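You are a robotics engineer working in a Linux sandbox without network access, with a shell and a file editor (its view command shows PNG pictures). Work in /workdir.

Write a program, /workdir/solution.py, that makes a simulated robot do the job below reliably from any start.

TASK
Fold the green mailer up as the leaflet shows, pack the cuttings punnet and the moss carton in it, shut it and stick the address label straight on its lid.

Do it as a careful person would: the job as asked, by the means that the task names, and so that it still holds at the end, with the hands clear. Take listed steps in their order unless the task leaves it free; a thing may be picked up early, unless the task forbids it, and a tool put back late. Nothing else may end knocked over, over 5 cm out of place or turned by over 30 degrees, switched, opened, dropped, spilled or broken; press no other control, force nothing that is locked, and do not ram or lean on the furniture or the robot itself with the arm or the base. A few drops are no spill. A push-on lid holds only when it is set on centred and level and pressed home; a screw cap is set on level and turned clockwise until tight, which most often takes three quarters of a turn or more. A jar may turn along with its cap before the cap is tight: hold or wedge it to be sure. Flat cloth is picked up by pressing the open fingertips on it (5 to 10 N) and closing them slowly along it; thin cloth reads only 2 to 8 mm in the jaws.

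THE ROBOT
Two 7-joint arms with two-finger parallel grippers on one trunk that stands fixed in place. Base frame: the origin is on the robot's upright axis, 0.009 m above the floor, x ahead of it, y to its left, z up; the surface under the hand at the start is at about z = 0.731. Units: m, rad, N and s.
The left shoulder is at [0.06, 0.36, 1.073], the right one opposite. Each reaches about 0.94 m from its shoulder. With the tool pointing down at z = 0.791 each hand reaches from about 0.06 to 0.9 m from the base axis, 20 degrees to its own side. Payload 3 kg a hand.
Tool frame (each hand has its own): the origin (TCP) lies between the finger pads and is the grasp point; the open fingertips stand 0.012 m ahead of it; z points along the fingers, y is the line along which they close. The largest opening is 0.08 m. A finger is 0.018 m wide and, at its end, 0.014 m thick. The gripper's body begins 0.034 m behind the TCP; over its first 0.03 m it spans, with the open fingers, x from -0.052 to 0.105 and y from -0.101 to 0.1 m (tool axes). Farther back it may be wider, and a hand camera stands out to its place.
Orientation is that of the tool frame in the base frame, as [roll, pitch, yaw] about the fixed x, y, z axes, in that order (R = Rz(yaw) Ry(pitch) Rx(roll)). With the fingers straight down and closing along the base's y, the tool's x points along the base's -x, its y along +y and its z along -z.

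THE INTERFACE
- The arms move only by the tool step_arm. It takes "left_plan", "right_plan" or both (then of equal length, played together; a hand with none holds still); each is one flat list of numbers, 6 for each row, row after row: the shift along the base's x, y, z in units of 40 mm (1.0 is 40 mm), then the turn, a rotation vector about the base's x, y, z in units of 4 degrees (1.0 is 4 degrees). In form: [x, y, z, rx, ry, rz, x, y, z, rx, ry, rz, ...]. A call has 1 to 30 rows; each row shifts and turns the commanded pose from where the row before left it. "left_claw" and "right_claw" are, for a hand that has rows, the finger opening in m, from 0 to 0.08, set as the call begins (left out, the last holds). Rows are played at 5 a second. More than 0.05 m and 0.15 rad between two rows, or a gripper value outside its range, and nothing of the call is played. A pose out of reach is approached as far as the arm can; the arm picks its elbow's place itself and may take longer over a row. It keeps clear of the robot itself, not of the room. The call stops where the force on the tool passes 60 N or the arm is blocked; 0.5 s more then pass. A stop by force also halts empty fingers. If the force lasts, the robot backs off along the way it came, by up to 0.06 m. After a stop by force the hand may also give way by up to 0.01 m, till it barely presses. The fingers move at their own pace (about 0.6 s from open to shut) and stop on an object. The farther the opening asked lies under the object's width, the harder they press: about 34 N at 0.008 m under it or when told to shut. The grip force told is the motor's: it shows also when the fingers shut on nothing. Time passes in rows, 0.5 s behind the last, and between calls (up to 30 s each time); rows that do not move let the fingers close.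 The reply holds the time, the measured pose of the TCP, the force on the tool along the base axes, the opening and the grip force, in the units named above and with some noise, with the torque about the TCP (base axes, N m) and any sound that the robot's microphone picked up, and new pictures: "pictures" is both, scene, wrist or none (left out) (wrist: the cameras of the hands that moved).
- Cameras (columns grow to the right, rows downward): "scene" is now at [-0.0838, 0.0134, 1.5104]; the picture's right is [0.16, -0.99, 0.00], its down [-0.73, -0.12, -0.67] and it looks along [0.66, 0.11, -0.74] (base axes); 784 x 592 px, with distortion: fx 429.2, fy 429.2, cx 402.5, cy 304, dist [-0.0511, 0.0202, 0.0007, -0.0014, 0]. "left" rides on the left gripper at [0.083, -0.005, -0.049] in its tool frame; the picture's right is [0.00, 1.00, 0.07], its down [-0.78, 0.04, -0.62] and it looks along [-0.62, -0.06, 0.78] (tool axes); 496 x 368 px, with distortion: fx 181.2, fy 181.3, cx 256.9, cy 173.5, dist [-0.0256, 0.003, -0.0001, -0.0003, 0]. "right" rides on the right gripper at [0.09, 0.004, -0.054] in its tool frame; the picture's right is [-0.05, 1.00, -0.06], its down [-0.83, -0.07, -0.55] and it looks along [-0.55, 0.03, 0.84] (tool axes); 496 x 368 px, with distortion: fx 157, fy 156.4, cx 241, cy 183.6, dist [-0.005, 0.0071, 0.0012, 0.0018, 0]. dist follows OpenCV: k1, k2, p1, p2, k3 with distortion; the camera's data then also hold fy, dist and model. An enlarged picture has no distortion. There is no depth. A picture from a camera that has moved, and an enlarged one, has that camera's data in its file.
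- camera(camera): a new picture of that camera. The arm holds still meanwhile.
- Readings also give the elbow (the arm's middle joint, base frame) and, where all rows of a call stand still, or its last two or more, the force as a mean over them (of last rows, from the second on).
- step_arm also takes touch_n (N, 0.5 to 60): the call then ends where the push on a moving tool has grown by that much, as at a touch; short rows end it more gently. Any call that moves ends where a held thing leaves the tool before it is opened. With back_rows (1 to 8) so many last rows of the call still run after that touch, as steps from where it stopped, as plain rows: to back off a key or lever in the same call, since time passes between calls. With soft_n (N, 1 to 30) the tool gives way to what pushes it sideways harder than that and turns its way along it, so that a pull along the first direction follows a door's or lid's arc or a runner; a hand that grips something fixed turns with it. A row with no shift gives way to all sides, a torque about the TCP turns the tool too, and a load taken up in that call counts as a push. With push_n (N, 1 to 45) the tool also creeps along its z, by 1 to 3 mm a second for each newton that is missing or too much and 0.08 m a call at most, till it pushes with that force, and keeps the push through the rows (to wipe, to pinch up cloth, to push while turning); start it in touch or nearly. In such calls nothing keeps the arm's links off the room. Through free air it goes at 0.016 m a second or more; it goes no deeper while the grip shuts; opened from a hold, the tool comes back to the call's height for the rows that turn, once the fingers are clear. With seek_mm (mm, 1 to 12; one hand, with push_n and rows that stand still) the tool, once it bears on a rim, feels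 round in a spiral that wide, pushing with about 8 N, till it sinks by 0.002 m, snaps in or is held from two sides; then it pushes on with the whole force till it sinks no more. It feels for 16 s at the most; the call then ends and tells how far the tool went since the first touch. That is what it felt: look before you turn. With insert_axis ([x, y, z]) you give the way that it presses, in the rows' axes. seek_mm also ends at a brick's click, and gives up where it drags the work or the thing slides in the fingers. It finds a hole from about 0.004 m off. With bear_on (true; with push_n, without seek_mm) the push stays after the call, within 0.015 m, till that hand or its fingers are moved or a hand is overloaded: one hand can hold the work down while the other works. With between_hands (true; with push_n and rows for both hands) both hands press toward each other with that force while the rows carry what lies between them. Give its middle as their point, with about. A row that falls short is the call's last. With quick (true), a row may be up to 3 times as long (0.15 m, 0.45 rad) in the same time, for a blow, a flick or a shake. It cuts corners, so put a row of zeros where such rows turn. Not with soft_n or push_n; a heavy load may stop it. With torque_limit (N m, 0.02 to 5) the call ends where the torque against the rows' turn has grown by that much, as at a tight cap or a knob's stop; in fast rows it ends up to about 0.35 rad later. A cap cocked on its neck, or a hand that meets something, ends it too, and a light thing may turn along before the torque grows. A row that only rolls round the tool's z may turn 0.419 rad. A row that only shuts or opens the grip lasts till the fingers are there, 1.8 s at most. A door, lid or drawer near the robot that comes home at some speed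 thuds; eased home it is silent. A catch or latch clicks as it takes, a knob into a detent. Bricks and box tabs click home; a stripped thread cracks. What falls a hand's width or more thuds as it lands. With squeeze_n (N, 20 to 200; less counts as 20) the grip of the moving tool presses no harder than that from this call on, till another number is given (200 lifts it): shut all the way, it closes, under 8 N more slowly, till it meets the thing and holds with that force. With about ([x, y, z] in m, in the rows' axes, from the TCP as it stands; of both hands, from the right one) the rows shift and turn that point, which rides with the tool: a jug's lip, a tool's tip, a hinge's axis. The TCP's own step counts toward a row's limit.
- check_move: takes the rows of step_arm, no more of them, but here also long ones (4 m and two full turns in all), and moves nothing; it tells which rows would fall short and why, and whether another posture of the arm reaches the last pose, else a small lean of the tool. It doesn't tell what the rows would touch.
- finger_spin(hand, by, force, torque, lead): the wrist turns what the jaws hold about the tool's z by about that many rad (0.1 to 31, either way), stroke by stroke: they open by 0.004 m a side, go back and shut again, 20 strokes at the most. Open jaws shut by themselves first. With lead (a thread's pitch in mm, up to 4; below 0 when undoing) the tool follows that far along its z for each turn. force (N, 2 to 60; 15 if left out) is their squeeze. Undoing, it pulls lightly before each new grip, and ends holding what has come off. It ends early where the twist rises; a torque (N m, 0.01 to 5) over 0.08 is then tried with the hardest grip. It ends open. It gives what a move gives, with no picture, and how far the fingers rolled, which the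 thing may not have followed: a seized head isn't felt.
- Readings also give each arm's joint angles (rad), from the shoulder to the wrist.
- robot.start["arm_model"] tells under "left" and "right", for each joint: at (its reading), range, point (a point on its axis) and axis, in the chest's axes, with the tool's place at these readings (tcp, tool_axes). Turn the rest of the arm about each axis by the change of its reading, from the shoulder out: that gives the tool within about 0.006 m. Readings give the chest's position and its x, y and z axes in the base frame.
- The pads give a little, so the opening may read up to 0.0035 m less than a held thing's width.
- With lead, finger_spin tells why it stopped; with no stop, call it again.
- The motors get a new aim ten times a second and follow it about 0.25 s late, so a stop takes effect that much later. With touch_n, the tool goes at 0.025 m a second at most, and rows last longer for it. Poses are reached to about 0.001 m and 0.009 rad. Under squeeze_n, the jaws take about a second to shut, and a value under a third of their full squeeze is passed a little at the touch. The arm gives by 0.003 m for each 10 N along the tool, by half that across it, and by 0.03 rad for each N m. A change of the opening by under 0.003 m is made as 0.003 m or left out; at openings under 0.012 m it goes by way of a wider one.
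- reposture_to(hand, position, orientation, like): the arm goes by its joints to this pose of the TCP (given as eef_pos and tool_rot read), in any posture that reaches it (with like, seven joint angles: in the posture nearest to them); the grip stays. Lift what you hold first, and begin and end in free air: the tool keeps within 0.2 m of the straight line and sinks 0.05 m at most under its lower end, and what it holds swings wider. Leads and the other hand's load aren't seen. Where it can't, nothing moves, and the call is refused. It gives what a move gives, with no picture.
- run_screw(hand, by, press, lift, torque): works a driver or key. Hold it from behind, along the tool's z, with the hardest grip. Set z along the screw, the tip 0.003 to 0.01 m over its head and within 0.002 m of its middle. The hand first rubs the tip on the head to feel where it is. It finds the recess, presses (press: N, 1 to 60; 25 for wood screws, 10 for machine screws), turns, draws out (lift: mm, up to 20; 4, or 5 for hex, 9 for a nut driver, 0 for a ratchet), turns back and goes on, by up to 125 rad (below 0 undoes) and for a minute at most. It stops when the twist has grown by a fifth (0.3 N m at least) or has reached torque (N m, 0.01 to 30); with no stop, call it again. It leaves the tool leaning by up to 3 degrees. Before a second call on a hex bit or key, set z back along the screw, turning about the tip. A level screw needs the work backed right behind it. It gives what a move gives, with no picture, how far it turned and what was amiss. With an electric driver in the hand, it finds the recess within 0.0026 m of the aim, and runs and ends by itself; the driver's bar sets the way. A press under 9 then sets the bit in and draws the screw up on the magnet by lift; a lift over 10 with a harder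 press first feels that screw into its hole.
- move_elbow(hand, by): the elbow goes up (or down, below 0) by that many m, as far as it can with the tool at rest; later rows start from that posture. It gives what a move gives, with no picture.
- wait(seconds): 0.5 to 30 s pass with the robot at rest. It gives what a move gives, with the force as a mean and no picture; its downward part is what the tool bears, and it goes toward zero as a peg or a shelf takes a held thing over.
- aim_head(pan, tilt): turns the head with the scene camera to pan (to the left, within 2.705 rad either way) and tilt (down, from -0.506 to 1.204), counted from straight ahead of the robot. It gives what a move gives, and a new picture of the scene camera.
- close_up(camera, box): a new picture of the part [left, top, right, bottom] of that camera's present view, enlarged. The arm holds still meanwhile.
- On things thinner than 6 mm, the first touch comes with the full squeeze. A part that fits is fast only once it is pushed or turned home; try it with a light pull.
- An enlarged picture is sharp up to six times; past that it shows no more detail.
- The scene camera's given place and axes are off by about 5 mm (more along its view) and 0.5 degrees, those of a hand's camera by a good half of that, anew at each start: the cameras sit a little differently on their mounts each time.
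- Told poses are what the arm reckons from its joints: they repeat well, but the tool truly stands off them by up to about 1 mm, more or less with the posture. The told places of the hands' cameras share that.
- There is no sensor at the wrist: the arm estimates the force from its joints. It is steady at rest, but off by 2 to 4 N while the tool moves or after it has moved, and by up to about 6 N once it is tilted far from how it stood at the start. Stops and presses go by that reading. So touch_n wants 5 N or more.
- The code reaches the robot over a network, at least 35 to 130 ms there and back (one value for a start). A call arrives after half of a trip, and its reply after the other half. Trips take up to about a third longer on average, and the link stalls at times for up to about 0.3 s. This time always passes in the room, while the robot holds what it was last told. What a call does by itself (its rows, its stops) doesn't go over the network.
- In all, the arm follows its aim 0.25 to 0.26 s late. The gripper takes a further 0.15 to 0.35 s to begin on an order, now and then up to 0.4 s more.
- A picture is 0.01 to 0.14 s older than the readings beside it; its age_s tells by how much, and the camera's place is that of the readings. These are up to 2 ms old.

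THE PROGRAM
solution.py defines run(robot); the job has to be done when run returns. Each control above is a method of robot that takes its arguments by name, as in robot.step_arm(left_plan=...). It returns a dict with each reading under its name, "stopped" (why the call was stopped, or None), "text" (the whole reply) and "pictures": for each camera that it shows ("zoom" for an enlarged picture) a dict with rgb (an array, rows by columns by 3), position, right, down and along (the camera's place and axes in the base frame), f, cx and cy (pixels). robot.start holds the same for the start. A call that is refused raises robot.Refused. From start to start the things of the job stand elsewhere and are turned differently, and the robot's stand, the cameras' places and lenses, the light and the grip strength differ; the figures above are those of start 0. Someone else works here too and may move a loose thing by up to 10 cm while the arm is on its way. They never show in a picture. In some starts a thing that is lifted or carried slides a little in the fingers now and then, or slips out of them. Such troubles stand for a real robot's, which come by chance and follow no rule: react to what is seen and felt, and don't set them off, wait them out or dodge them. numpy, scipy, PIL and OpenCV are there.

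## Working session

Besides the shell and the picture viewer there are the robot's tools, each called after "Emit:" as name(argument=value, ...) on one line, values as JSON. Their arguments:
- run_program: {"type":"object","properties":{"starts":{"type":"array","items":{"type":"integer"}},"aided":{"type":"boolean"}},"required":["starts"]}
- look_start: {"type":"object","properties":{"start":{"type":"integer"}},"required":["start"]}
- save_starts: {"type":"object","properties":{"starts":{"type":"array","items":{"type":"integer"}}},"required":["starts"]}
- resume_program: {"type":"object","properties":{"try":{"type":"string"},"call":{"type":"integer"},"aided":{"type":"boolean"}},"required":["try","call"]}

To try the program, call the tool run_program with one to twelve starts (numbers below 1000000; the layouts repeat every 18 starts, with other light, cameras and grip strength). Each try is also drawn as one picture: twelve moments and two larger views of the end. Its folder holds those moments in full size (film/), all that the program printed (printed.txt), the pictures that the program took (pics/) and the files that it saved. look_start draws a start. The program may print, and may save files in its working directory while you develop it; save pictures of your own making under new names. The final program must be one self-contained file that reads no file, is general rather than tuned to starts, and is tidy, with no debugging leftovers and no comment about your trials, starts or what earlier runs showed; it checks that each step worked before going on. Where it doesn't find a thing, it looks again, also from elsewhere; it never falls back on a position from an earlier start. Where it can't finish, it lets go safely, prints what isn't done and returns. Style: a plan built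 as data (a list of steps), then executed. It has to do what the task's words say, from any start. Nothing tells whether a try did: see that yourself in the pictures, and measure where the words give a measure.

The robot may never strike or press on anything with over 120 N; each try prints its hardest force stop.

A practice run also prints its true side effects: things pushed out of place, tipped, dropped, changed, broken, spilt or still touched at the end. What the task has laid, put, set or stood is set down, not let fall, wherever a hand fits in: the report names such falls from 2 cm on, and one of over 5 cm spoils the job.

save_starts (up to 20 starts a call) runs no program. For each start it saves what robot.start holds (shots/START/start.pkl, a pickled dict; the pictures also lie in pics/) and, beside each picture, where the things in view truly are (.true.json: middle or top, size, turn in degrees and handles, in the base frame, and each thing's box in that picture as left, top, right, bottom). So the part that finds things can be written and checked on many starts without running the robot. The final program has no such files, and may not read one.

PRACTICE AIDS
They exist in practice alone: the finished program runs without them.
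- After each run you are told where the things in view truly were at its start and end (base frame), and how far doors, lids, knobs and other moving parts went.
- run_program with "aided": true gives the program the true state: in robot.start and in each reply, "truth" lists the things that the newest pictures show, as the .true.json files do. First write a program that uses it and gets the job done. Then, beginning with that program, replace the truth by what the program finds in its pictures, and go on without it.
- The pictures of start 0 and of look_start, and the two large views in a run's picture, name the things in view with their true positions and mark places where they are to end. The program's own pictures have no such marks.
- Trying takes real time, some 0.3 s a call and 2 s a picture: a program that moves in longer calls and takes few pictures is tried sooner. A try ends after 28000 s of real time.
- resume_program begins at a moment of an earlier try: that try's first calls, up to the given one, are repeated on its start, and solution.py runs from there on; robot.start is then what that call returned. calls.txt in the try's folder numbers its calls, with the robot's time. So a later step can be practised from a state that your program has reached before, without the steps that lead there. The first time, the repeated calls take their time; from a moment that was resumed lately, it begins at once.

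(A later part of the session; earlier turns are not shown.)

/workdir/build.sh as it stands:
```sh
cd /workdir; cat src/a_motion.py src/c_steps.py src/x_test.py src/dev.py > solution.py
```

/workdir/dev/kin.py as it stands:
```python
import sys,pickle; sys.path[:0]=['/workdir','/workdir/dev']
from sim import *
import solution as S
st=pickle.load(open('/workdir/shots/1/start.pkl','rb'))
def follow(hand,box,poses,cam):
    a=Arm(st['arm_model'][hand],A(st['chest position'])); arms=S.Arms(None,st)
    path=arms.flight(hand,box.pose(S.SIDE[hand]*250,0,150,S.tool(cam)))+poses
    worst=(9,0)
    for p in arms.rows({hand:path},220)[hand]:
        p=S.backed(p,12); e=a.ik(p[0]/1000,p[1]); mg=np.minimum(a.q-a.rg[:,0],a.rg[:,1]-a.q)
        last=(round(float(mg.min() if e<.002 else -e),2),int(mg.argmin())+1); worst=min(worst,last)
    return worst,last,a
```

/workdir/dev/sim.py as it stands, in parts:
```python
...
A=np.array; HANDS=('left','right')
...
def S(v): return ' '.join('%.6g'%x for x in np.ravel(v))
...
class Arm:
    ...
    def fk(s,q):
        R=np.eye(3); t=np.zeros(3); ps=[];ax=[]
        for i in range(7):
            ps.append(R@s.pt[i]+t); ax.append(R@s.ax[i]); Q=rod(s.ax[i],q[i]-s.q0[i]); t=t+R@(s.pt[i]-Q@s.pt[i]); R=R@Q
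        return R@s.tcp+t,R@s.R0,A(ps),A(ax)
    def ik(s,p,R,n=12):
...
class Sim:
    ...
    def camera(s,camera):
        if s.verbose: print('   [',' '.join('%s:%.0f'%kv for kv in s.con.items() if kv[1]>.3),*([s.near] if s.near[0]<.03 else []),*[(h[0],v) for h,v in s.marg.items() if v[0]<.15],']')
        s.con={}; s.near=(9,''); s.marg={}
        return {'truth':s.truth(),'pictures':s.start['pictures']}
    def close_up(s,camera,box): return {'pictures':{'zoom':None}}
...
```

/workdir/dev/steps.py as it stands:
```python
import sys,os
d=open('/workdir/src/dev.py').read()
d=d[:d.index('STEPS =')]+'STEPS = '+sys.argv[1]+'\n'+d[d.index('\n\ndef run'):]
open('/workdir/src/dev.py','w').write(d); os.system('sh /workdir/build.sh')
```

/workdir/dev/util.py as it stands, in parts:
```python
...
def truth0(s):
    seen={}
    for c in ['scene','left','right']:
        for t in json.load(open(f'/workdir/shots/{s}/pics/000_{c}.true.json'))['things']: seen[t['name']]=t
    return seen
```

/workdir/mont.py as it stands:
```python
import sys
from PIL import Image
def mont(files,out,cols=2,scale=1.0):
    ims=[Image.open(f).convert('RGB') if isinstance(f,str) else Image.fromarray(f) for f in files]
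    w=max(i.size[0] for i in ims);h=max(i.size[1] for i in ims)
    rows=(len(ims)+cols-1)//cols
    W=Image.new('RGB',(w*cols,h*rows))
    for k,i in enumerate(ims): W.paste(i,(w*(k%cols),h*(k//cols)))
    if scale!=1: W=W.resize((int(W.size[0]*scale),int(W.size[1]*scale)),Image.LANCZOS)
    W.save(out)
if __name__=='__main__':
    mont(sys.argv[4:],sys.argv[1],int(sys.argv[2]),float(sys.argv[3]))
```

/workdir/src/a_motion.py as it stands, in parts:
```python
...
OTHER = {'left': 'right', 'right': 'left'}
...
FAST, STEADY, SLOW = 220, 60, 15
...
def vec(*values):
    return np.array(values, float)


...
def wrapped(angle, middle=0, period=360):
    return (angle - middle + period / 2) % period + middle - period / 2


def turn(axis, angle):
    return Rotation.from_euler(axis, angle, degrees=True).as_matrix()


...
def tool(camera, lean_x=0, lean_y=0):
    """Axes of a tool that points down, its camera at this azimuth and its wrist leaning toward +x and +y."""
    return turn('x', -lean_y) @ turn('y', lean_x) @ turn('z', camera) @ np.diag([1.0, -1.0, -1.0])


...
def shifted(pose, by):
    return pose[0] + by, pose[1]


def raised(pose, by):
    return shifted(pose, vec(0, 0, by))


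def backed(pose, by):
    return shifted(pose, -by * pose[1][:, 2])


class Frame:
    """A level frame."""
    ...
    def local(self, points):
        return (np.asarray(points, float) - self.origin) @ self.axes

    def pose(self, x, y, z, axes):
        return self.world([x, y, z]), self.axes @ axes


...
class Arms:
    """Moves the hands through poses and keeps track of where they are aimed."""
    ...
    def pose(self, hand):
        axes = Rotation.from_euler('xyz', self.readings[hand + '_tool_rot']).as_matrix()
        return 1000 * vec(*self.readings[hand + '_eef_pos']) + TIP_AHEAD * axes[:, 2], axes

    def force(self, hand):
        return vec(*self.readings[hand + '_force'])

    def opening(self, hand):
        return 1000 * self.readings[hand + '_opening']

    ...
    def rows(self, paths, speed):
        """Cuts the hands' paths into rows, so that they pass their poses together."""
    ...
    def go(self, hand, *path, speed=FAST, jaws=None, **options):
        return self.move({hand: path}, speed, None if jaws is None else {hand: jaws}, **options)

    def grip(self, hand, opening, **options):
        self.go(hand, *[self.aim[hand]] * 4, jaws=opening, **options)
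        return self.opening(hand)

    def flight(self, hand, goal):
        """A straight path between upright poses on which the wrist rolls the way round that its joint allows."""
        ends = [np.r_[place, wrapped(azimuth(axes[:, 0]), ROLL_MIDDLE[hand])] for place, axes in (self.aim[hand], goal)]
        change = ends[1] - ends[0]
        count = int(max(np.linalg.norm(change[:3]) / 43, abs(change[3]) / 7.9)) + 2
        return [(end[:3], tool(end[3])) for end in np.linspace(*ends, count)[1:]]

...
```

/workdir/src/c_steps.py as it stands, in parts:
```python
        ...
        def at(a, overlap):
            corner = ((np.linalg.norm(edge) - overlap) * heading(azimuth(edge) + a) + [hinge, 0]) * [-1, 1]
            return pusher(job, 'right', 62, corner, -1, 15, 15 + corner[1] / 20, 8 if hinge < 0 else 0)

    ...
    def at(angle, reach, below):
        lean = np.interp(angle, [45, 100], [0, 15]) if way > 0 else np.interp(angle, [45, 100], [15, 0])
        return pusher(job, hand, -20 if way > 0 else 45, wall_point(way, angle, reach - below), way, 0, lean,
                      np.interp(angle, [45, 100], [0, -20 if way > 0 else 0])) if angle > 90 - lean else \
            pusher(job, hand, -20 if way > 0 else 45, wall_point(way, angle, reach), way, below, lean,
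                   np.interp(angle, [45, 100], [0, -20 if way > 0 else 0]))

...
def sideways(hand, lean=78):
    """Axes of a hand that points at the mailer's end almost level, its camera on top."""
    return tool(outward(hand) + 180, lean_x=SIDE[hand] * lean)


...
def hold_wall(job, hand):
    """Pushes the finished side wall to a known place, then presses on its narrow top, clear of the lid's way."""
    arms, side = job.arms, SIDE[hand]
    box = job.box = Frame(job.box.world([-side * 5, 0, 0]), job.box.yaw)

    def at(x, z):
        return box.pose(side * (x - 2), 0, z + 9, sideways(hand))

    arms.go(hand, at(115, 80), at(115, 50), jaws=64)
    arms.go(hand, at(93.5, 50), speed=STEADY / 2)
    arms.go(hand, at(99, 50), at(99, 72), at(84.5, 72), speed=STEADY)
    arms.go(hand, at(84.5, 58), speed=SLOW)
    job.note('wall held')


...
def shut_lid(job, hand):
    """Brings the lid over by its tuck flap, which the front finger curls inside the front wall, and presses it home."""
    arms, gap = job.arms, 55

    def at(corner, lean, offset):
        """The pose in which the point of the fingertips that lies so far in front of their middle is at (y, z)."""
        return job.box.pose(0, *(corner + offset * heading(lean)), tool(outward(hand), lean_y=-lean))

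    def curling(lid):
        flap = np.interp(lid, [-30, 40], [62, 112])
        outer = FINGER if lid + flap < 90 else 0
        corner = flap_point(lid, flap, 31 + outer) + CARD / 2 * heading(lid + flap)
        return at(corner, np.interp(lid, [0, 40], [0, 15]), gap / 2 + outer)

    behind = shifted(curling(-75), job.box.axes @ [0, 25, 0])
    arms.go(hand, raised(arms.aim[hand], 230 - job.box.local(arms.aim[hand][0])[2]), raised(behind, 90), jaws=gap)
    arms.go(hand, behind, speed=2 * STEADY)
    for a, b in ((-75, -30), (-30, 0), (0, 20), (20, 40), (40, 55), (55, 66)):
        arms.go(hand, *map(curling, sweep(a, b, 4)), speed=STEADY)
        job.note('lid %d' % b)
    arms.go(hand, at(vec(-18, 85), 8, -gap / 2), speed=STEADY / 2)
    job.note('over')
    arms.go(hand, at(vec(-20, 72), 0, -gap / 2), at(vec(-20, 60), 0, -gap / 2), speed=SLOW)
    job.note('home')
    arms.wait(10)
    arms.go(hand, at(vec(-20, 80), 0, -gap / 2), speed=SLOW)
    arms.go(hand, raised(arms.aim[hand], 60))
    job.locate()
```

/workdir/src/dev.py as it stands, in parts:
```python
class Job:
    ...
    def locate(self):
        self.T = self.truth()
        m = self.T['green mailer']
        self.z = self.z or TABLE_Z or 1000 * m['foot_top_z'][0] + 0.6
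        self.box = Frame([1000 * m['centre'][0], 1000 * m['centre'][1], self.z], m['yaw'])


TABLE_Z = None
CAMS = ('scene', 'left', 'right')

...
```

View /tmp/m.png

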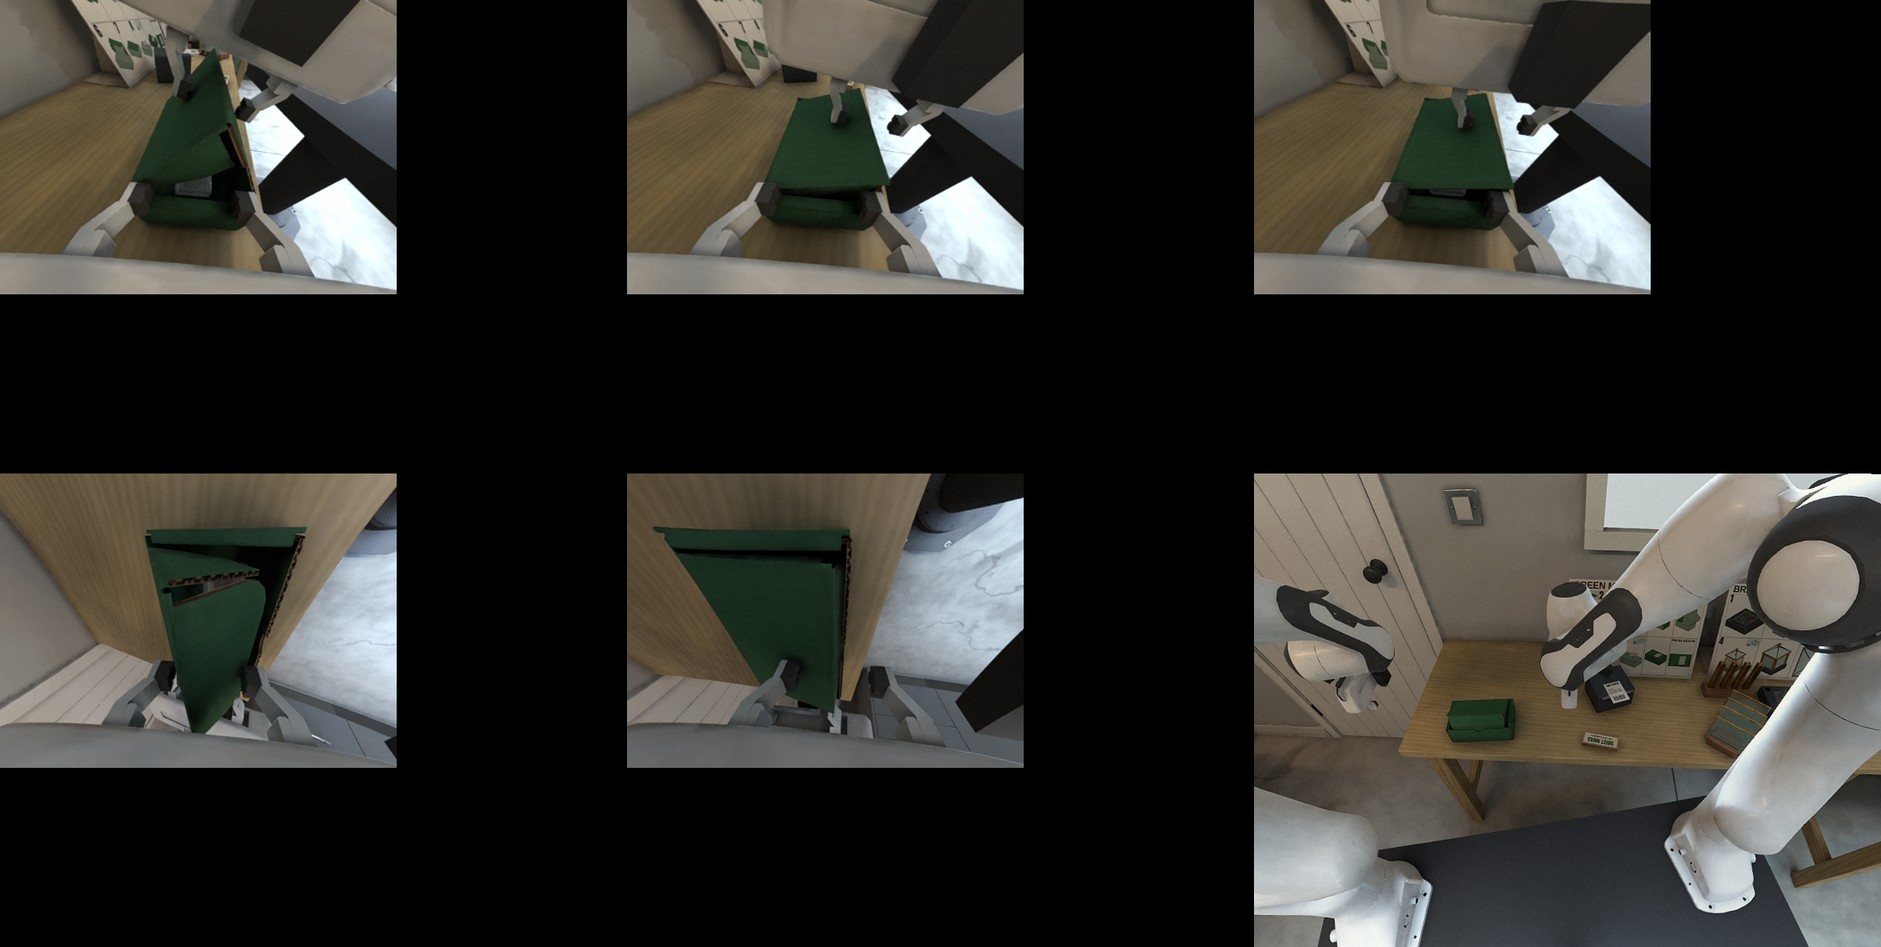

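```bash
cd /workdir && python3 - <<'E'
s=open('src/c_steps.py').read()
s=s.replace("return box.pose(side * (x - 2), 0, z + 9, sideways(hand))","return box.pose(side * (x - 2), -8, z + 9, sideways(hand))")
s=s.replace("arms.go(hand, at(115, 80), at(115, 50), jaws=64)","arms.go(hand, at(115, 80), at(115, 50), jaws=54)")
s=s.replace("at(99, 72), at(84.5, 72)","at(99, 72), at(85, 72)").replace("at(84.5, 58)","at(85, 58)")
s=s.replace("""    job.note('wall held')
""","""    job.note('wall held %s' % box.local(arms.pose(hand)[0]).round(1))


def let_go_wall(job, hand):
    clear = raised(job.arms.pose(hand), 5)
    job.arms.go(hand, clear, backed(clear, 40), speed=STEADY)
""")
s=s.replace("""    arms.go(hand, at(vec(-18, 85), 8, -gap / 2), speed=STEADY / 2)
    job.note('over')
""","""    arms.go(hand, at(vec(-18, 89), 8, -gap / 2), speed=STEADY / 2)
    job.note('over')
    let_go_wall(job, OTHER[hand])
""")
open('src/c_steps.py','w').write(s)
E
python3 dev/steps.py "[(let_go_wall,'left'),(Job.locate,),(hold_wall,'left'),(shut_lid,'right'),(park,'right'),(park,'left'),(Job.locate,)]"
```

```text
(no output)
```

Emit:
resume_program(try="029_start1", call=422, aided=true)

```text
start 1: the program ran to its end; ended at 666 s after 64 calls; force stops 0; side effects: pk cuttings was dropped, not set down; cuttings punnet was let fall 10 cm into its place; picture: runs/030_start1/film.png
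truly, at the start (base frame, m): green mailer middle [0.487, 0.145, 0.736], turned -99.0 degrees; cuttings punnet middle [0.497, -0.423, 0.746], turned -39.0 degrees; green mailer inside top [0.491, 0.144, 0.738], turned -99.0 degrees; moss carton middle [0.371, -0.183, 0.743], turned 68.0 degrees; address label middle [0.491, -0.254, 0.81], turned -81.0 degrees; label feeder middle [0.536, -0.247, 0.772], turned -81.0 degrees; mailer leaflet middle [0.689, -0.357, 0.876], turned -103.0 degrees; light switch rocker middle [0.873, 0.11, 1.188], turned to 7.0 degrees (shut -7.0, open 7.0); green mailer right inner wall middle [0.457, -0.042, 0.736], turned to -0.0 degrees (shut 90.0, open 0.0); green mailer back wall middle [0.57, 0.131, 0.736], turned to -0.0 degrees (shut 90.0, open 0.0); green mailer left back ear middle [0.585, 0.238, 0.736], turned to 0.0 degrees (shut 90.0, open 0.0); green mailer lid middle [0.65, 0.118, 0.736], turned to -0.0 degrees (shut 90.0, open 0.0); green mailer left lid wing middle [0.666, 0.217, 0.736], turned to 0.0 degrees (shut 90.0, open 0.0); green mailer right wall top middle [0.463, -0.008, 0.736], turned to -0.0 degrees (shut 90.0, open 0.0); clear pane middle [0.295, -0.527, 0.793], turned -138.0 degrees; green mailer left outer wall middle [0.507, 0.263, 0.736], turned to -0.0 degrees (shut 90.0, open 0.0)
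truly, at the end (base frame, m): cuttings punnet middle [0.503, -0.406, 0.746], turned -23.0 degrees; moss carton middle [0.371, -0.183, 0.743], turned 68.0 degrees; address label middle [0.491, -0.254, 0.81], turned -81.0 degrees; green mailer left wall top middle [0.498, 0.223, 0.799], turned to 94.9 degrees (shut 90.0, open 0.0); green mailer right wall top middle [0.461, 0.056, 0.8], turned to 76.9 degrees (shut 90.0, open 0.0); green mailer left outer wall middle [0.499, 0.226, 0.768], turned to 89.6 degrees (shut 90.0, open 0.0); green mailer right outer wall middle [0.46, 0.053, 0.768], turned to 89.7 degrees (shut 90.0, open 0.0); green mailer left inner wall middle [0.497, 0.219, 0.768], turned to 84.5 degrees (shut 90.0, open 0.0); green mailer right inner wall middle [0.461, 0.06, 0.77], turned to 102.3 degrees (shut 90.0, open 0.0); green mailer left lid wing middle [0.497, 0.211, 0.774], turned to 98.2 degrees (shut 90.0, open 0.0); green mailer right lid wing middle [0.464, 0.067, 0.774], turned to 97.5 degrees (shut 90.0, open 0.0); label feeder middle [0.536, -0.247, 0.772], turned -81.0 degrees; green mailer lid middle [0.48, 0.139, 0.797], turned to 91.4 degrees (shut 90.0, open 0.0); green mailer back wall middle [0.529, 0.128, 0.768], turned to 91.2 degrees (shut 90.0, open 0.0); green mailer front wall middle [0.428, 0.151, 0.767], turned to 88.4 degrees (shut 90.0, open 0.0); mailer leaflet middle [0.689, -0.357, 0.876], turned -103.0 degrees
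truly, parts that move: light switch rocker turns from -7 (shut) to 7 (open) degrees: 7 at the start, 7 to 7 on the way, 7 at the end; green mailer right inner wall turns from 90 (shut) to 0 (open) degrees: -0 at the start, -0 to 102.7 on the way, 102.3 at the end; green mailer back wall turns from 90 (shut) to 0 (open) degrees: -0 at the start, -0 to 91.2 on the way, 91.2 at the end; green mailer left back ear turns from 90 (shut) to 0 (open) degrees: 0 at the start, 0 to 89.5 on the way, 89.4 at the end; green mailer lid turns from 90 (shut) to 0 (open) degrees: -0 at the start, -88.3 to 91.4 on the way, 91.4 at the end; green mailer left lid wing turns from 90 (shut) to 0 (open) degrees: 0 at the start, 0 to 164.4 on the way, 98.2 at the end; green mailer right wall top turns from 90 (shut) to 0 (open) degrees: -0 at the start, -0 to 76.9 on the way, 76.9 at the end; green mailer left outer wall turns from 90 (shut) to 0 (open) degrees: -0 at the start, -0 to 89.9 on the way, 89.6 at the end
604  (486, 144, 736, -98.0, 0) bw=88 fw=88 lbe=89 lfe=89 liw=84 llw=98 low=90 lwt=95 l=-54 rlw=98 tf=67
606  (486, 144, 736, -98.0, 0) [-2, -3, 1] [0, 2, 0] 
613 wall held [-81.8  -6.6  73.4] (485, 138, 737, -98.0, 1) [-1, -4, 23] [-1, 1, 0] 
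621 lid -30 (485, 138, 737, -98.0, 1) [-1, -4, 23] [0, 1, 0] bw=90 l=-33 riw=102 rwt=77 tf=69
624 lid 0 (485, 138, 737, -98.0, 1) [-1, -4, 23] [0, 1, 2] l=-4 rbe=90 tf=88
626 lid 20 (485, 138, 737, -98.0, 0) [-1, -4, 22] [0, 1, 1] l=16 tf=100
628 lid 40 (485, 138, 736, -98.0, 0) [0, -4, 22] [1, 0, 2] l=35 rfe=90 row=90 tf=112
630 lid 55 (486, 138, 736, -98.0, 0) [0, -5, 22] [-2, 1, 1] l=49
632 lid 66 (486, 138, 736, -98.0, 0) [0, -4, 23] [-1, 1, 4] l=58 tf=114
634 over (477, 140, 736, -103.0, 0) [-2, -5, 22] [0, 3, 1] bw=91 l=67 tf=104
639 home (480, 140, 736, -103.0, 0) [-2, -3, 1] [1, 1, 7] l=91 tf=88
653  (479, 139, 736, -103.0, 0) [-2, -3, 1] [-1, 0, 0] 
664  (479, 139, 736, -103.0, 0) [0, 0, 1] [-1, 0, 2]
```

```bash
cd /workdir && ls runs/030_start1 runs/030_start1/film; sed -n 400,420p runs/030_start1/calls.txt | tr '\n' ';'; echo; sed -n 400,420p runs/029_start1/calls.txt | tr '\n' ';'; python3 -c "
from PIL import Image; print(Image.open('runs/030_start1/film.png').size)"
```

```text
runs/030_start1:
calls.txt
film
film.png
joints.txt
pics
printed.txt
solution.py

runs/030_start1/film:
00_444s.png
01_496s.png
02_523s.png
03_582s.png
04_607s.png
05_621s.png
06_624s.png
07_628s.png
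08_632s.png
09_639s.png
10_653s.png
11_666s.png
400 571.9 s step_arm;401 572.0 s camera;402 572.2 s camera;403 572.3 s camera;404 575.1 s step_arm;405 577.0 s step_arm;406 580.6 s step_arm;407 582.0 s step_arm;408 585.0 s step_arm;409 586.4 s step_arm;410 588.3 s step_arm;411 592.5 s step_arm;412 595.8 s step_arm;413 597.3 s step_arm;414 597.4 s camera;415 597.5 s camera;416 597.7 s camera;417 599.7 s step_arm;418 601.5 s step_arm;419 602.8 s step_arm;420 602.9 s camera;
400 571.9 s step_arm;401 572.0 s camera;402 572.2 s camera;403 572.3 s camera;404 575.1 s step_arm;405 577.0 s step_arm;406 580.6 s step_arm;407 582.0 s step_arm;408 585.0 s step_arm;409 586.4 s step_arm;410 587.6 s step_arm;411 591.8 s step_arm;412 595.2 s step_arm;413 596.6 s step_arm;414 596.8 s camera;415 596.9 s camera;416 597.0 s camera;417 598.9 s step_arm;418 600.7 s step_arm;419 602.1 s step_arm;420 602.2 s camera;(1280, 1000)
```

```bash
cd /workdir
python3 - <<'E'
import sys; sys.path[:0]=['/workdir/dev']
from kin import *
for s in range(18):
    T=truth0(s); L=T['address label']; F=T['label feeder']
    b=S.Frame(A(L['centre'])*1000,L['yaw']); o=[]
    for hand,cam in(('right',0),('left',180),('left',0)):
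        a=Arm(st['arm_model'][hand],A(st['chest position'])); arms=S.Arms(None,st)
        R=S.tool(cam,lean_y=-57); path=arms.flight(hand,b.pose(0,-60,120,S.tool(cam if hand=='right' or cam else 60)))+[b.pose(0,-50,10,R),b.pose(0,-28,0,R)]
        worst=(9,0)
        for p in arms.rows({hand:path},220)[hand]:
            p=S.backed(p,12); e=a.ik(p[0]/1000,p[1]); mg=np.minimum(a.q-a.rg[:,0],a.rg[:,1]-a.q)
            last=(round(float(mg.min() if e<.002 else -e),2),int(mg.argmin())+1); worst=min(worst,last)
        o.append((worst,last))
    print(s,L['centre'][:2],L['yaw'],b.local(A(F['centre'])*1000)[:2].round(),'W',a.fk(a.q)[2][4].round(2)[:2],*o)
E
```

```text
0 [0.699, -0.026] -78.0 [-1. 45.] W [ 0.51 -0.  ] ((-0.02, 6), (-0.01, 6)) ((0.87, 2), (0.87, 2)) ((0.94, 2), (0.94, 2))
1 [0.491, -0.254] -81.0 [ 0. 46.] W [ 0.3  -0.22] ((-0.27, 4), (-0.27, 4)) ((0.81, 2), (0.81, 2)) ((0.81, 2), (0.81, 2))
2 [0.593, 0.098] -69.0 [ 0. 45.] W [0.42 0.08] ((0.35, 4), (0.43, 5)) ((0.72, 4), (0.81, 4)) ((0.76, 4), (0.8, 4))
3 [0.535, -0.141] -109.0 [-1. 45.] W [ 0.39 -0.04] ((0.35, 4), (0.57, 4)) ((0.69, 5), (0.69, 5)) ((0.67, 5), (0.67, 5))
4 [0.687, 0.115] -53.0 [ 0. 45.] W [0.51 0.06] ((-0.02, 6), (-0.01, 6)) ((1.03, 2), (1.03, 2)) ((1.05, 2), (1.05, 2))
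5 [0.543, -0.083] -71.0 [-0. 46.] W [ 0.36 -0.09] ((0.05, 5), (0.05, 5)) ((1.01, 4), (1.04, 2)) ((1.01, 4), (1.04, 2))
6 [0.586, -0.029] -77.0 [ 0. 45.] W [ 0.4  -0.02] ((0.33, 5), (0.33, 5)) ((0.94, 4), (1.02, 4)) ((0.97, 4), (1.01, 4))
7 [0.639, -0.115] -100.0 [ 0. 45.] W [ 0.48 -0.03] ((0.35, 4), (0.77, 5)) ((0.78, 6), (0.88, 6)) ((0.72, 7), (0.82, 5))
8 [0.612, 0.047] -92.0 [-1. 45.] W [0.45 0.09] ((0.35, 4), (1.03, 2)) ((0.59, 5), (0.59, 5)) ((0.58, 5), (0.58, 5))
9 [0.472, -0.237] -121.0 [ 0. 44.] W [ 0.23 -0.15] ((0.21, 4), (0.34, 4)) ((0.64, 5), (0.65, 5)) ((-0.11, 7), (0.14, 2))
10 [0.58, -0.035] -79.0 [-0. 45.] W [ 0.4  -0.02] ((0.35, 4), (0.37, 5)) ((0.93, 4), (1.02, 4)) ((0.97, 4), (1.02, 4))
11 [0.545, -0.132] -110.0 [-0. 45.] W [ 0.4  -0.03] ((0.35, 4), (0.63, 4)) ((0.61, 5), (0.61, 5)) ((0.59, 5), (0.59, 5))Traceback (most recent call last):
  File "<stdin>", line 4, in <module>
KeyError: 'label feeder'
```

```bash
cd /workdir && cat > src/x_test.py <<'E'


def zoom(job, P, half=45, cam='scene'):
    pic = job.robot.camera(camera=cam)['pictures'][cam]
    d = P / 1000 - pic['position']
    u, v = pic['cx'] + pic['f'] * (d @ pic['right']) / (d @ pic['along']), pic['cy'] + pic['f'] * (d @ pic['down']) / (d @ pic['along'])
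    try:
        job.robot.close_up(camera=cam, box=[int(u - half), int(v - half * .75), int(u + half), int(v + half * .75)])
    except Exception as e:
        print('nozoom', cam)


def lab(job, tag):
    job.note(tag)
    t = job.things['address label']
    print('   L', job.box.local(1000 * vec(*t['centre'])).round(), t['yaw'] - job.box.yaw, t['tilt'], [round(1000 * z - job.z) for z in t['foot_top_z']], job.arms.opening('left'))
    zoom(job, job.arms.pose('left')[0], 50, 'right')


def peel(job):
    arms, t = job.arms, job.things['address label']
    F = Frame(1000 * vec(*t['centre']), t['yaw'])
    arms.go('right', *arms.flight('right', F.pose(330, -20, 120, tool(0))), F.pose(260, -20, 90, tool(0, 35)))
    R = tool(180, lean_y=-57)
    arms.go('left', *arms.flight('left', F.pose(-60, -60, 110, tool(180))), F.pose(0, -65, 40, R), F.pose(0, -60, 0, R), jaws=24)
    arms.go('left', F.pose(0, -27, 0, R), speed=30)
    lab(job, 'at')
    arms.grip('left', 0)
    lab(job, 'shut')
    for y, z in ((-32, 8), (-42, 25), (-60, 50)):
        arms.go('left', F.pose(0, y, z, R), speed=SLOW)
        lab(job, 'peel')
E
python3 dev/steps.py "[(peel,)]"; tail -1 runs/030_start1/calls.txt
```

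```text
486 665.8 s wait
```

Emit:
resume_program(try="030_start1", call=486, aided=true)

```text
start 1: the program ran to its end; ended at 691 s after 37 calls; force stops 0; side effects: pk label is still touched; pk cuttings was dropped, not set down; cuttings punnet was let fall 10 cm into its place; picture: runs/031_start1/film.png
truly, at the start (base frame, m): green mailer middle [0.487, 0.145, 0.736], turned -99.0 degrees; cuttings punnet middle [0.497, -0.423, 0.746], turned -39.0 degrees; green mailer inside top [0.491, 0.144, 0.738], turned -99.0 degrees; moss carton middle [0.371, -0.183, 0.743], turned 68.0 degrees; address label middle [0.491, -0.254, 0.81], turned -81.0 degrees; label feeder middle [0.536, -0.247, 0.772], turned -81.0 degrees; mailer leaflet middle [0.689, -0.357, 0.876], turned -103.0 degrees; light switch rocker middle [0.873, 0.11, 1.188], turned to 7.0 degrees (shut -7.0, open 7.0); green mailer right inner wall middle [0.457, -0.042, 0.736], turned to -0.0 degrees (shut 90.0, open 0.0); green mailer back wall middle [0.57, 0.131, 0.736], turned to -0.0 degrees (shut 90.0, open 0.0); green mailer left back ear middle [0.585, 0.238, 0.736], turned to 0.0 degrees (shut 90.0, open 0.0); green mailer lid middle [0.65, 0.118, 0.736], turned to -0.0 degrees (shut 90.0, open 0.0); green mailer left lid wing middle [0.666, 0.217, 0.736], turned to 0.0 degrees (shut 90.0, open 0.0); green mailer right wall top middle [0.463, -0.008, 0.736], turned to -0.0 degrees (shut 90.0, open 0.0); clear pane middle [0.295, -0.527, 0.793], turned -138.0 degrees; green mailer left outer wall middle [0.507, 0.263, 0.736], turned to -0.0 degrees (shut 90.0, open 0.0)
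truly, at the end (base frame, m): cuttings punnet middle [0.503, -0.406, 0.746], turned -23.0 degrees; moss carton middle [0.371, -0.183, 0.743], turned 68.0 degrees; address label middle [0.454, -0.261, 0.842], turned -81.0 degrees; corner post middle [0.504, -0.581, 0.804], turned -102.0 degrees; corner post middle [0.496, -0.618, 0.804], turned -102.0 degrees; label feeder middle [0.536, -0.247, 0.772], turned -81.0 degrees; corner post middle [0.488, -0.655, 0.804], turned -102.0 degrees; post holder middle [0.492, -0.637, 0.748], turned -102.0 degrees; clear pane middle [0.374, -0.614, 0.793], turned -138.0 degrees; corner post middle [0.48, -0.692, 0.804], turned -102.0 degrees; clear pane middle [0.349, -0.586, 0.793], turned -138.0 degrees; clear pane middle [0.323, -0.558, 0.793], turned -138.0 degrees; mailer leaflet middle [0.689, -0.357, 0.876], turned -103.0 degrees; pane holder middle [0.335, -0.571, 0.747], turned -138.0 degrees; clear pane middle [0.295, -0.527, 0.793], turned -138.0 degrees; terrarium leaflet middle [0.6, -0.829, 0.876], turned -102.0 degrees
truly, parts that move: light switch rocker turns from -7 (shut) to 7 (open) degrees: 7 at the start, 7 to 7 on the way, 7 at the end; green mailer right inner wall turns from 90 (shut) to 0 (open) degrees: -0 at the start, -0 to 102.3 on the way, 102.3 at the end; green mailer back wall turns from 90 (shut) to 0 (open) degrees: -0 at the start, -0 to 91.2 on the way, 91.2 at the end; green mailer left back ear turns from 90 (shut) to 0 (open) degrees: 0 at the start, 0 to 89.5 on the way, 89.5 at the end; green mailer lid turns from 90 (shut) to 0 (open) degrees: -0 at the start, -53.7 to 91.4 on the way, 91.4 at the end; green mailer left lid wing turns from 90 (shut) to 0 (open) degrees: 0 at the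 start, 0 to 98.3 on the way, 98.2 at the end; green mailer right wall top turns from 90 (shut) to 0 (open) degrees: -0 at the start, -0 to 76.9 on the way, 76.9 at the end; green mailer left outer wall turns from 90 (shut) to 0 (open) degrees: -0 at the start, -0 to 89.6 on the way, 89.6 at the end
667  (479, 139, 736, -103.0, 0) bw=91 fw=88 lbe=90 lfe=89 liw=84 llw=98 low=90 lwt=95 l=91 rbe=90 rfe=90 riw=102 rlw=98 row=90 rwt=77
679 at None [0, 0, 1] [0, 2, 3] 
   L [380. 100.  74.] 22.0 0 [73, 75] 24.299999999999997
681 shut None [-6, 1, 16] [0, 3, 3] 
   L [382.  97.  88.] 23.0 35 [74, 103] 0.3
683 peel None [-1, 0, 1] [0, 3, 3] 
   L [384.  95.  79.] 22.0 15 [72, 87] 0.3
686 peel None [-2, -1, 1] [0, 3, 3] 
   L [387.  85.  89.] 22.0 22 [74, 104] 0.3
690 peel None [-2, 0, 1] [0, 3, 3] 
   L [395.  66. 107.] 22.0 37 [84, 129] 0.3
```

```bash
cd /workdir && python3 mont.py /tmp/m.png 3 0.45 $(ls runs/031_start1/pics/*zoom.png)
```

```text
(no output)
```

View /tmp/m.png

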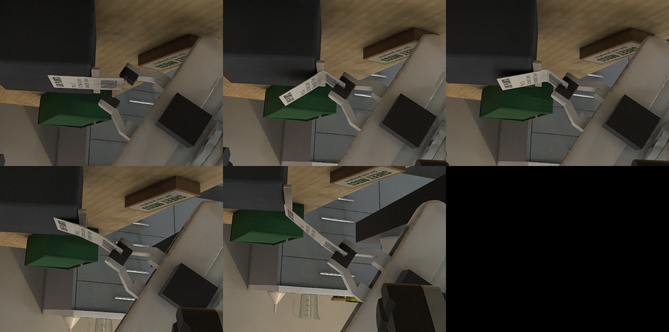

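```bash
cd /workdir && cat >> src/x_test.py <<'E'


def lay(job):
    arms, B = job.arms, job.box
    R = tool(180, lean_y=-57)
    arms.go('left', raised(arms.aim['left'], 20), B.pose(22, -14, 66 + 60, R))
    arms.go('right', raised(arms.aim['right'], 60), B.pose(330, 30, 170, tool(0, 20)), B.pose(270, 10, 130, tool(0, 45)))
    for y, z in ((-14, 44), (-16, 35), (-21, 24), (-25, 14)):
        arms.go('left', B.pose(22, y, 66 + z, R), speed=SLOW)
        lab(job, 'lay')
    arms.grip('left', 6)
    lab(job, 'open')
    for y, z in ((-32, 17), (-45, 17), (-70, 17)):
        arms.go('left', B.pose(22, y, 66 + z, R), speed=SLOW)
        lab(job, 'off')
E
python3 - <<'E'
s=open('/workdir/src/dev.py').read()
s=s.replace("""        m = self.T['green mailer']
""","""        m = self.T.get('green mailer') or FALLBACK
""").replace("TABLE_Z = None","TABLE_Z = None\nFALLBACK = {'centre': [.479, .139], 'yaw': -103, 'foot_top_z': [.7345]}")
open('/workdir/src/dev.py','w').write(s)
E
python3 dev/steps.py "[(lay,)]"; tail -1 runs/031_start1/calls.txt
```

```text
523 691.3 s wait
```

Emit:
resume_program(try="031_start1", call=523, aided=true)

```text
start 1: the program ran to its end; ended at 719 s after 55 calls; force stops 0; side effects: pk label is still touched; pk cuttings was dropped, not set down; cuttings punnet was let fall 10 cm into its place; picture: runs/032_start1/film.png
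truly, at the start (base frame, m): green mailer middle [0.487, 0.145, 0.736], turned -99.0 degrees; cuttings punnet middle [0.497, -0.423, 0.746], turned -39.0 degrees; green mailer inside top [0.491, 0.144, 0.738], turned -99.0 degrees; moss carton middle [0.371, -0.183, 0.743], turned 68.0 degrees; address label middle [0.491, -0.254, 0.81], turned -81.0 degrees; label feeder middle [0.536, -0.247, 0.772], turned -81.0 degrees; mailer leaflet middle [0.689, -0.357, 0.876], turned -103.0 degrees; light switch rocker middle [0.873, 0.11, 1.188], turned to 7.0 degrees (shut -7.0, open 7.0); green mailer right inner wall middle [0.457, -0.042, 0.736], turned to -0.0 degrees (shut 90.0, open 0.0); green mailer back wall middle [0.57, 0.131, 0.736], turned to -0.0 degrees (shut 90.0, open 0.0); green mailer left back ear middle [0.585, 0.238, 0.736], turned to 0.0 degrees (shut 90.0, open 0.0); green mailer lid middle [0.65, 0.118, 0.736], turned to -0.0 degrees (shut 90.0, open 0.0); green mailer left lid wing middle [0.666, 0.217, 0.736], turned to 0.0 degrees (shut 90.0, open 0.0); green mailer right wall top middle [0.463, -0.008, 0.736], turned to -0.0 degrees (shut 90.0, open 0.0); clear pane middle [0.295, -0.527, 0.793], turned -138.0 degrees; green mailer left outer wall middle [0.507, 0.263, 0.736], turned to -0.0 degrees (shut 90.0, open 0.0)
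truly, at the end (base frame, m): cuttings punnet middle [0.503, -0.406, 0.746], turned -23.0 degrees; moss carton middle [0.371, -0.183, 0.743], turned 68.0 degrees; address label middle [0.431, 0.117, 0.811], turned -116.0 degrees; green mailer lid middle [0.439, 0.14, 0.797], turned to 91.2 degrees (shut 90.0, open 0.0); green mailer tuck flap middle [0.395, 0.162, 0.767], turned to 88.4 degrees (shut 90.0, open 0.0); green mailer front wall middle [0.392, 0.163, 0.767], turned to 88.4 degrees (shut 90.0, open 0.0); green mailer right wall top middle [0.402, 0.064, 0.8], turned to 76.9 degrees (shut 90.0, open 0.0); green mailer right lid wing middle [0.408, 0.073, 0.774], turned to 97.5 degrees (shut 90.0, open 0.0); green mailer right inner wall middle [0.403, 0.067, 0.77], turned to 102.3 degrees (shut 90.0, open 0.0); green mailer right outer wall middle [0.4, 0.061, 0.768], turned to 89.7 degrees (shut 90.0, open 0.0); green mailer back wall middle [0.485, 0.118, 0.768], turned to 91.2 degrees (shut 90.0, open 0.0); green mailer left lid wing middle [0.472, 0.206, 0.774], turned to 98.1 degrees (shut 90.0, open 0.0); green mailer left wall top middle [0.476, 0.217, 0.799], turned to 94.8 degrees (shut 90.0, open 0.0); green mailer left inner wall middle [0.474, 0.214, 0.768], turned to 84.5 degrees (shut 90.0, open 0.0); green mailer left outer wall middle [0.478, 0.22, 0.768], turned to 89.6 degrees (shut 90.0, open 0.0); label feeder middle [0.536, -0.247, 0.772], turned -81.0 degrees
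truly, parts that move: light switch rocker turns from -7 (shut) to 7 (open) degrees: 7 at the start, 7 to 7 on the way, 7 at the end; green mailer right inner wall turns from 90 (shut) to 0 (open) degrees: -0 at the start, -0 to 102.3 on the way, 102.3 at the end; green mailer back wall turns from 90 (shut) to 0 (open) degrees: -0 at the start, -0 to 91.2 on the way, 91.2 at the end; green mailer left back ear turns from 90 (shut) to 0 (open) degrees: 0 at the start, 0 to 0 on the way, 0 at the end; green mailer lid turns from 90 (shut) to 0 (open) degrees: -0 at the start, -0 to 91.4 on the way, 91.2 at the end; green mailer left lid wing turns from 90 (shut) to 0 (open) degrees: 0 at the start, 0 to 98.2 on the way, 98.1 at the end; green mailer right wall top turns from 90 (shut) to 0 (open) degrees: -0 at the start, -0 to 76.9 on the way, 76.9 at the end; green mailer left outer wall turns from 90 (shut) to 0 (open) degrees: -0 at the start, -0 to 89.6 on the way, 89.6 at the end
692  None rwt=77
701 lay None [-2, 0, 2] [0, 2, 3] bw=91 fw=88 liw=84 llw=98 low=90 lwt=95 l=91 rfe=90 riw=102 rlw=98 row=90 tf=88
   L [23. 10. 93.] 1.0 38 [70, 116] 0.3
703 lay None [-1, 0, 0] [0, 2, 3] lfe=89
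   L [23. 10. 86.] 1.0 32 [65, 106] 0.3
705 lay None [-1, -2, 2] [0, 2, 3] 
   L [24.  7. 80.] 1.0 22 [65, 96] 0.3
707 lay None [-1, 0, 2] [0, 2, 3] 
   L [24.  3. 75.] 0.0 12 [65, 86] 0.3
710 open None [-1, 0, 1] [0, 2, 3] 
   L [24.  3. 74.] 0.0 16 [65, 83] 6.6
712 off None [-1, -2, 1] [0, 2, 3] 
   L [26. -4. 76.] -2.0 19 [65, 86] 6.6
714 off None [0, 1, 2] [0, 2, 3] 
   L [ 28. -17.  76.] -6.0 17 [65, 86] 6.6
717 off None [-2, 0, 0] [0, 2, 3] 
   L [ 32. -42.  76.] -13.0 17 [65, 86] 6.6
```

```bash
cd /workdir && python3 mont.py /tmp/m.png 3 0.7 $(ls runs/032_start1/pics/*zoom.png | sed -n '3p;5p;8p'); grep -n "step_arm" runs/032_start1/calls.txt | tail -12 | tr '\n' ';'
```

```text
511:511 686.1 s step_arm;517:517 689.5 s step_arm;528:528 695.5 s step_arm;529:529 698.9 s step_arm;530:530 700.7 s step_arm;536:536 702.8 s step_arm;542:542 705.1 s step_arm;548:548 707.2 s step_arm;554:554 709.7 s step_arm;560:560 711.6 s step_arm;566:566 713.9 s step_arm;572:572 716.9 s step_arm;
```

View /tmp/m.png

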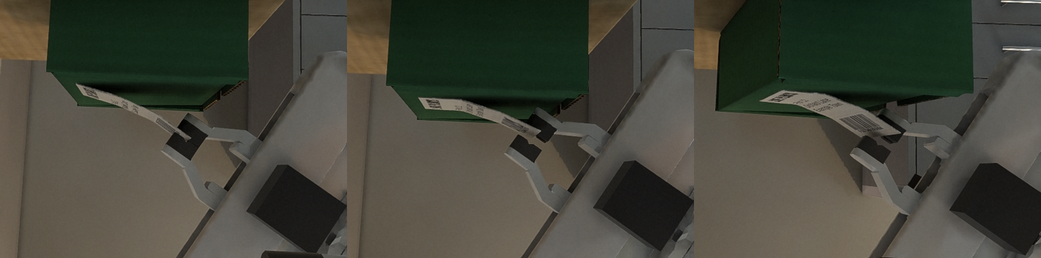

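```bash
cd /workdir && cat >> src/x_test.py <<'E'


def unstick(job):
    arms, B = job.arms, job.box
    R = tool(180, lean_y=-57)
    P = turn('z', 40) @ tool(0, 35)
    press = B.pose(20, 27, 66 + 5, P)
    arms.go('right', B.pose(150, 90, 150, P), raised(press, 30), jaws=0)
    arms.go('right', raised(press, 5), speed=STEADY)
    arms.go('right', raised(press, -6), speed=SLOW)
    lab(job, 'pressed')
    arms.grip('left', 8)
    for y, z in ((-29, 16), (-33, 16), (-40, 16), (-60, 16)):
        arms.go('left', B.pose(22, y, 66 + z, R), speed=SLOW)
        lab(job, 'off')
    arms.go('right', raised(press, 60))
    arms.go('right', B.pose(270, 10, 130, tool(0, 45)))
    lab(job, 'end')
E
python3 dev/steps.py "[(unstick,)]"
```

```text
(no output)
```

Emit:
resume_program(try="032_start1", call=548, aided=true)

```text
start 1: the program ran to its end; ended at 729 s after 45 calls; force stops 0; side effects: pk cuttings was dropped, not set down; cuttings punnet was let fall 10 cm into its place; picture: runs/033_start1/film.png
truly, at the start (base frame, m): green mailer middle [0.487, 0.145, 0.736], turned -99.0 degrees; cuttings punnet middle [0.497, -0.423, 0.746], turned -39.0 degrees; green mailer inside top [0.491, 0.144, 0.738], turned -99.0 degrees; moss carton middle [0.371, -0.183, 0.743], turned 68.0 degrees; address label middle [0.491, -0.254, 0.81], turned -81.0 degrees; label feeder middle [0.536, -0.247, 0.772], turned -81.0 degrees; mailer leaflet middle [0.689, -0.357, 0.876], turned -103.0 degrees; light switch rocker middle [0.873, 0.11, 1.188], turned to 7.0 degrees (shut -7.0, open 7.0); green mailer right inner wall middle [0.457, -0.042, 0.736], turned to -0.0 degrees (shut 90.0, open 0.0); green mailer back wall middle [0.57, 0.131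, 0.736], turned to -0.0 degrees (shut 90.0, open 0.0); green mailer left back ear middle [0.585, 0.238, 0.736], turned to 0.0 degrees (shut 90.0, open 0.0); green mailer lid middle [0.65, 0.118, 0.736], turned to -0.0 degrees (shut 90.0, open 0.0); green mailer left lid wing middle [0.666, 0.217, 0.736], turned to 0.0 degrees (shut 90.0, open 0.0); green mailer right wall top middle [0.463, -0.008, 0.736], turned to -0.0 degrees (shut 90.0, open 0.0); clear pane middle [0.295, -0.527, 0.793], turned -138.0 degrees; green mailer left outer wall middle [0.507, 0.263, 0.736], turned to -0.0 degrees (shut 90.0, open 0.0)
truly, at the end (base frame, m): green mailer middle [0.479, 0.139, 0.736], turned -103.0 degrees; cuttings punnet middle [0.503, -0.406, 0.746], turned -23.0 degrees; moss carton middle [0.371, -0.183, 0.743], turned 68.0 degrees; address label middle [0.475, 0.115, 0.799], turned -103.0 degrees; green mailer front wall middle [0.428, 0.151, 0.767], turned to 88.4 degrees (shut 90.0, open 0.0); green mailer tuck flap middle [0.432, 0.15, 0.767], turned to 87.8 degrees (shut 90.0, open 0.0); green mailer lid middle [0.48, 0.139, 0.797], turned to 91.8 degrees (shut 90.0, open 0.0); green mailer right wall top middle [0.46, 0.056, 0.8], turned to 76.9 degrees (shut 90.0, open 0.0); green mailer right lid wing middle [0.464, 0.067, 0.774], turned to 97.5 degrees (shut 90.0, open 0.0); green mailer right inner wall middle [0.461, 0.06, 0.77], turned to 102.3 degrees (shut 90.0, open 0.0); green mailer right outer wall middle [0.459, 0.053, 0.768], turned to 89.7 degrees (shut 90.0, open 0.0); green mailer left front ear middle [0.469, 0.229, 0.767], turned to 89.4 degrees (shut 90.0, open 0.0); green mailer left lid wing middle [0.497, 0.211, 0.774], turned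 to 98.1 degrees (shut 90.0, open 0.0); green mailer left wall top middle [0.498, 0.223, 0.799], turned to 94.8 degrees (shut 90.0, open 0.0); green mailer back wall middle [0.529, 0.128, 0.768], turned to 90.9 degrees (shut 90.0, open 0.0); green mailer left inner wall middle [0.497, 0.219, 0.768], turned to 84.5 degrees (shut 90.0, open 0.0)
truly, parts that move: light switch rocker turns from -7 (shut) to 7 (open) degrees: 7 at the start, 7 to 7 on the way, 7 at the end; green mailer right inner wall turns from 90 (shut) to 0 (open) degrees: -0 at the start, -0 to 102.3 on the way, 102.3 at the end; green mailer back wall turns from 90 (shut) to 0 (open) degrees: -0 at the start, -0 to 91.2 on the way, 90.9 at the end; green mailer left back ear turns from 90 (shut) to 0 (open) degrees: 0 at the start, 0 to 0 on the way, 0 at the end; green mailer lid turns from 90 (shut) to 0 (open) degrees: -0 at the start, -0 to 91.8 on the way, 91.8 at the end; green mailer left lid wing turns from 90 (shut) to 0 (open) degrees: 0 at the start, 0 to 98.2 on the way, 98.1 at the end; green mailer right wall top turns from 90 (shut) to 0 (open) degrees: -0 at the start, -0 to 76.9 on the way, 76.9 at the end; green mailer left outer wall turns from 90 (shut) to 0 (open) degrees: -0 at the start, -0 to 89.6 on the way, 89.6 at the end
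708  None bw=91 fw=88 liw=84 llw=98 low=90 lwt=95 l=91 riw=102 rlw=98 row=90 rwt=77 tf=88
714 pressed (480, 140, 736, -103.0, 0) [-2, 1, 1] [4, -1, 13] rbe=90
   L [24.  3. 75.] 0.0 17 [64, 86] 0.3
717 off (480, 140, 736, -103.0, 0) [0, 0, 1] [2, 1, 12] 
   L [23.  3. 72.] 0.0 14 [64, 81] 8.7
719 off (480, 140, 736, -103.0, 0) [-1, 0, 0] [2, 0, 12] 
   L [23.  1. 66.] 0.0 3 [64, 67] 8.7
721 off (480, 140, 736, -103.0, 0) [-1, -1, 0] [2, 1, 12] 
   L [23.  1. 66.] 0.0 3 [64, 67] 8.7
724 off (480, 140, 736, -103.0, 0) [-1, -1, 0] [2, 1, 12] 
   L [23.  1. 66.] 0.0 3 [64, 67] 8.7
727 end (479, 139, 736, -103.0, 0) [-1, -1, -1] [-1, 3, 2] 
   L [24.  2. 64.] 0.0 3 [62, 66] 8.7
```

```bash
cd /workdir
cat > src/x_test.py <<'E'


def grips(job):
    arms, hand = job.arms, 'right'
    k = int(job.robot.start['pictures']['scene']['f'] * 10) % 3
    def see():
        for t in job.robot.camera(camera='right')['truth']:
            job.things[t['name']] = t
        return job.things['cuttings punnet']
    for i in range(6):
        t = see()
        grasp = vec(1000 * t['centre'][0], 1000 * t['centre'][1], job.z + 10), tool(wrapped(t['yaw'], -90, 180))
        arms.go(hand, *arms.flight(hand, raised(grasp, 100)), raised(grasp, 30), jaws=80)
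        arms.go(hand, grasp, speed=STEADY)
        n = 20 if i < 5 else (26, 32, 200)[k]
        o = arms.grip(hand, 0, squeeze_n=n), arms.grip(hand, 0), arms.readings[hand + '_grasp_force']
        arms.go(hand, raised(grasp, 130))
        arms.go(hand, shifted(grasp, vec(-60, 100, 130)), raised(grasp, 130))
        t = see()
        print(n, np.round(o, 1), arms.opening(hand), arms.force(hand), (1000 * vec(*t['centre']) - arms.pose(hand)[0]).round(), t['tilt'])
        arms.go(hand, raised(grasp, 20))
        arms.go(hand, raised(grasp, 1), speed=SLOW)
        arms.grip(hand, 70)
        arms.go(hand, raised(grasp, 100))
E
python3 dev/steps.py "[(grips,)]"
```

```text
(no output)
```

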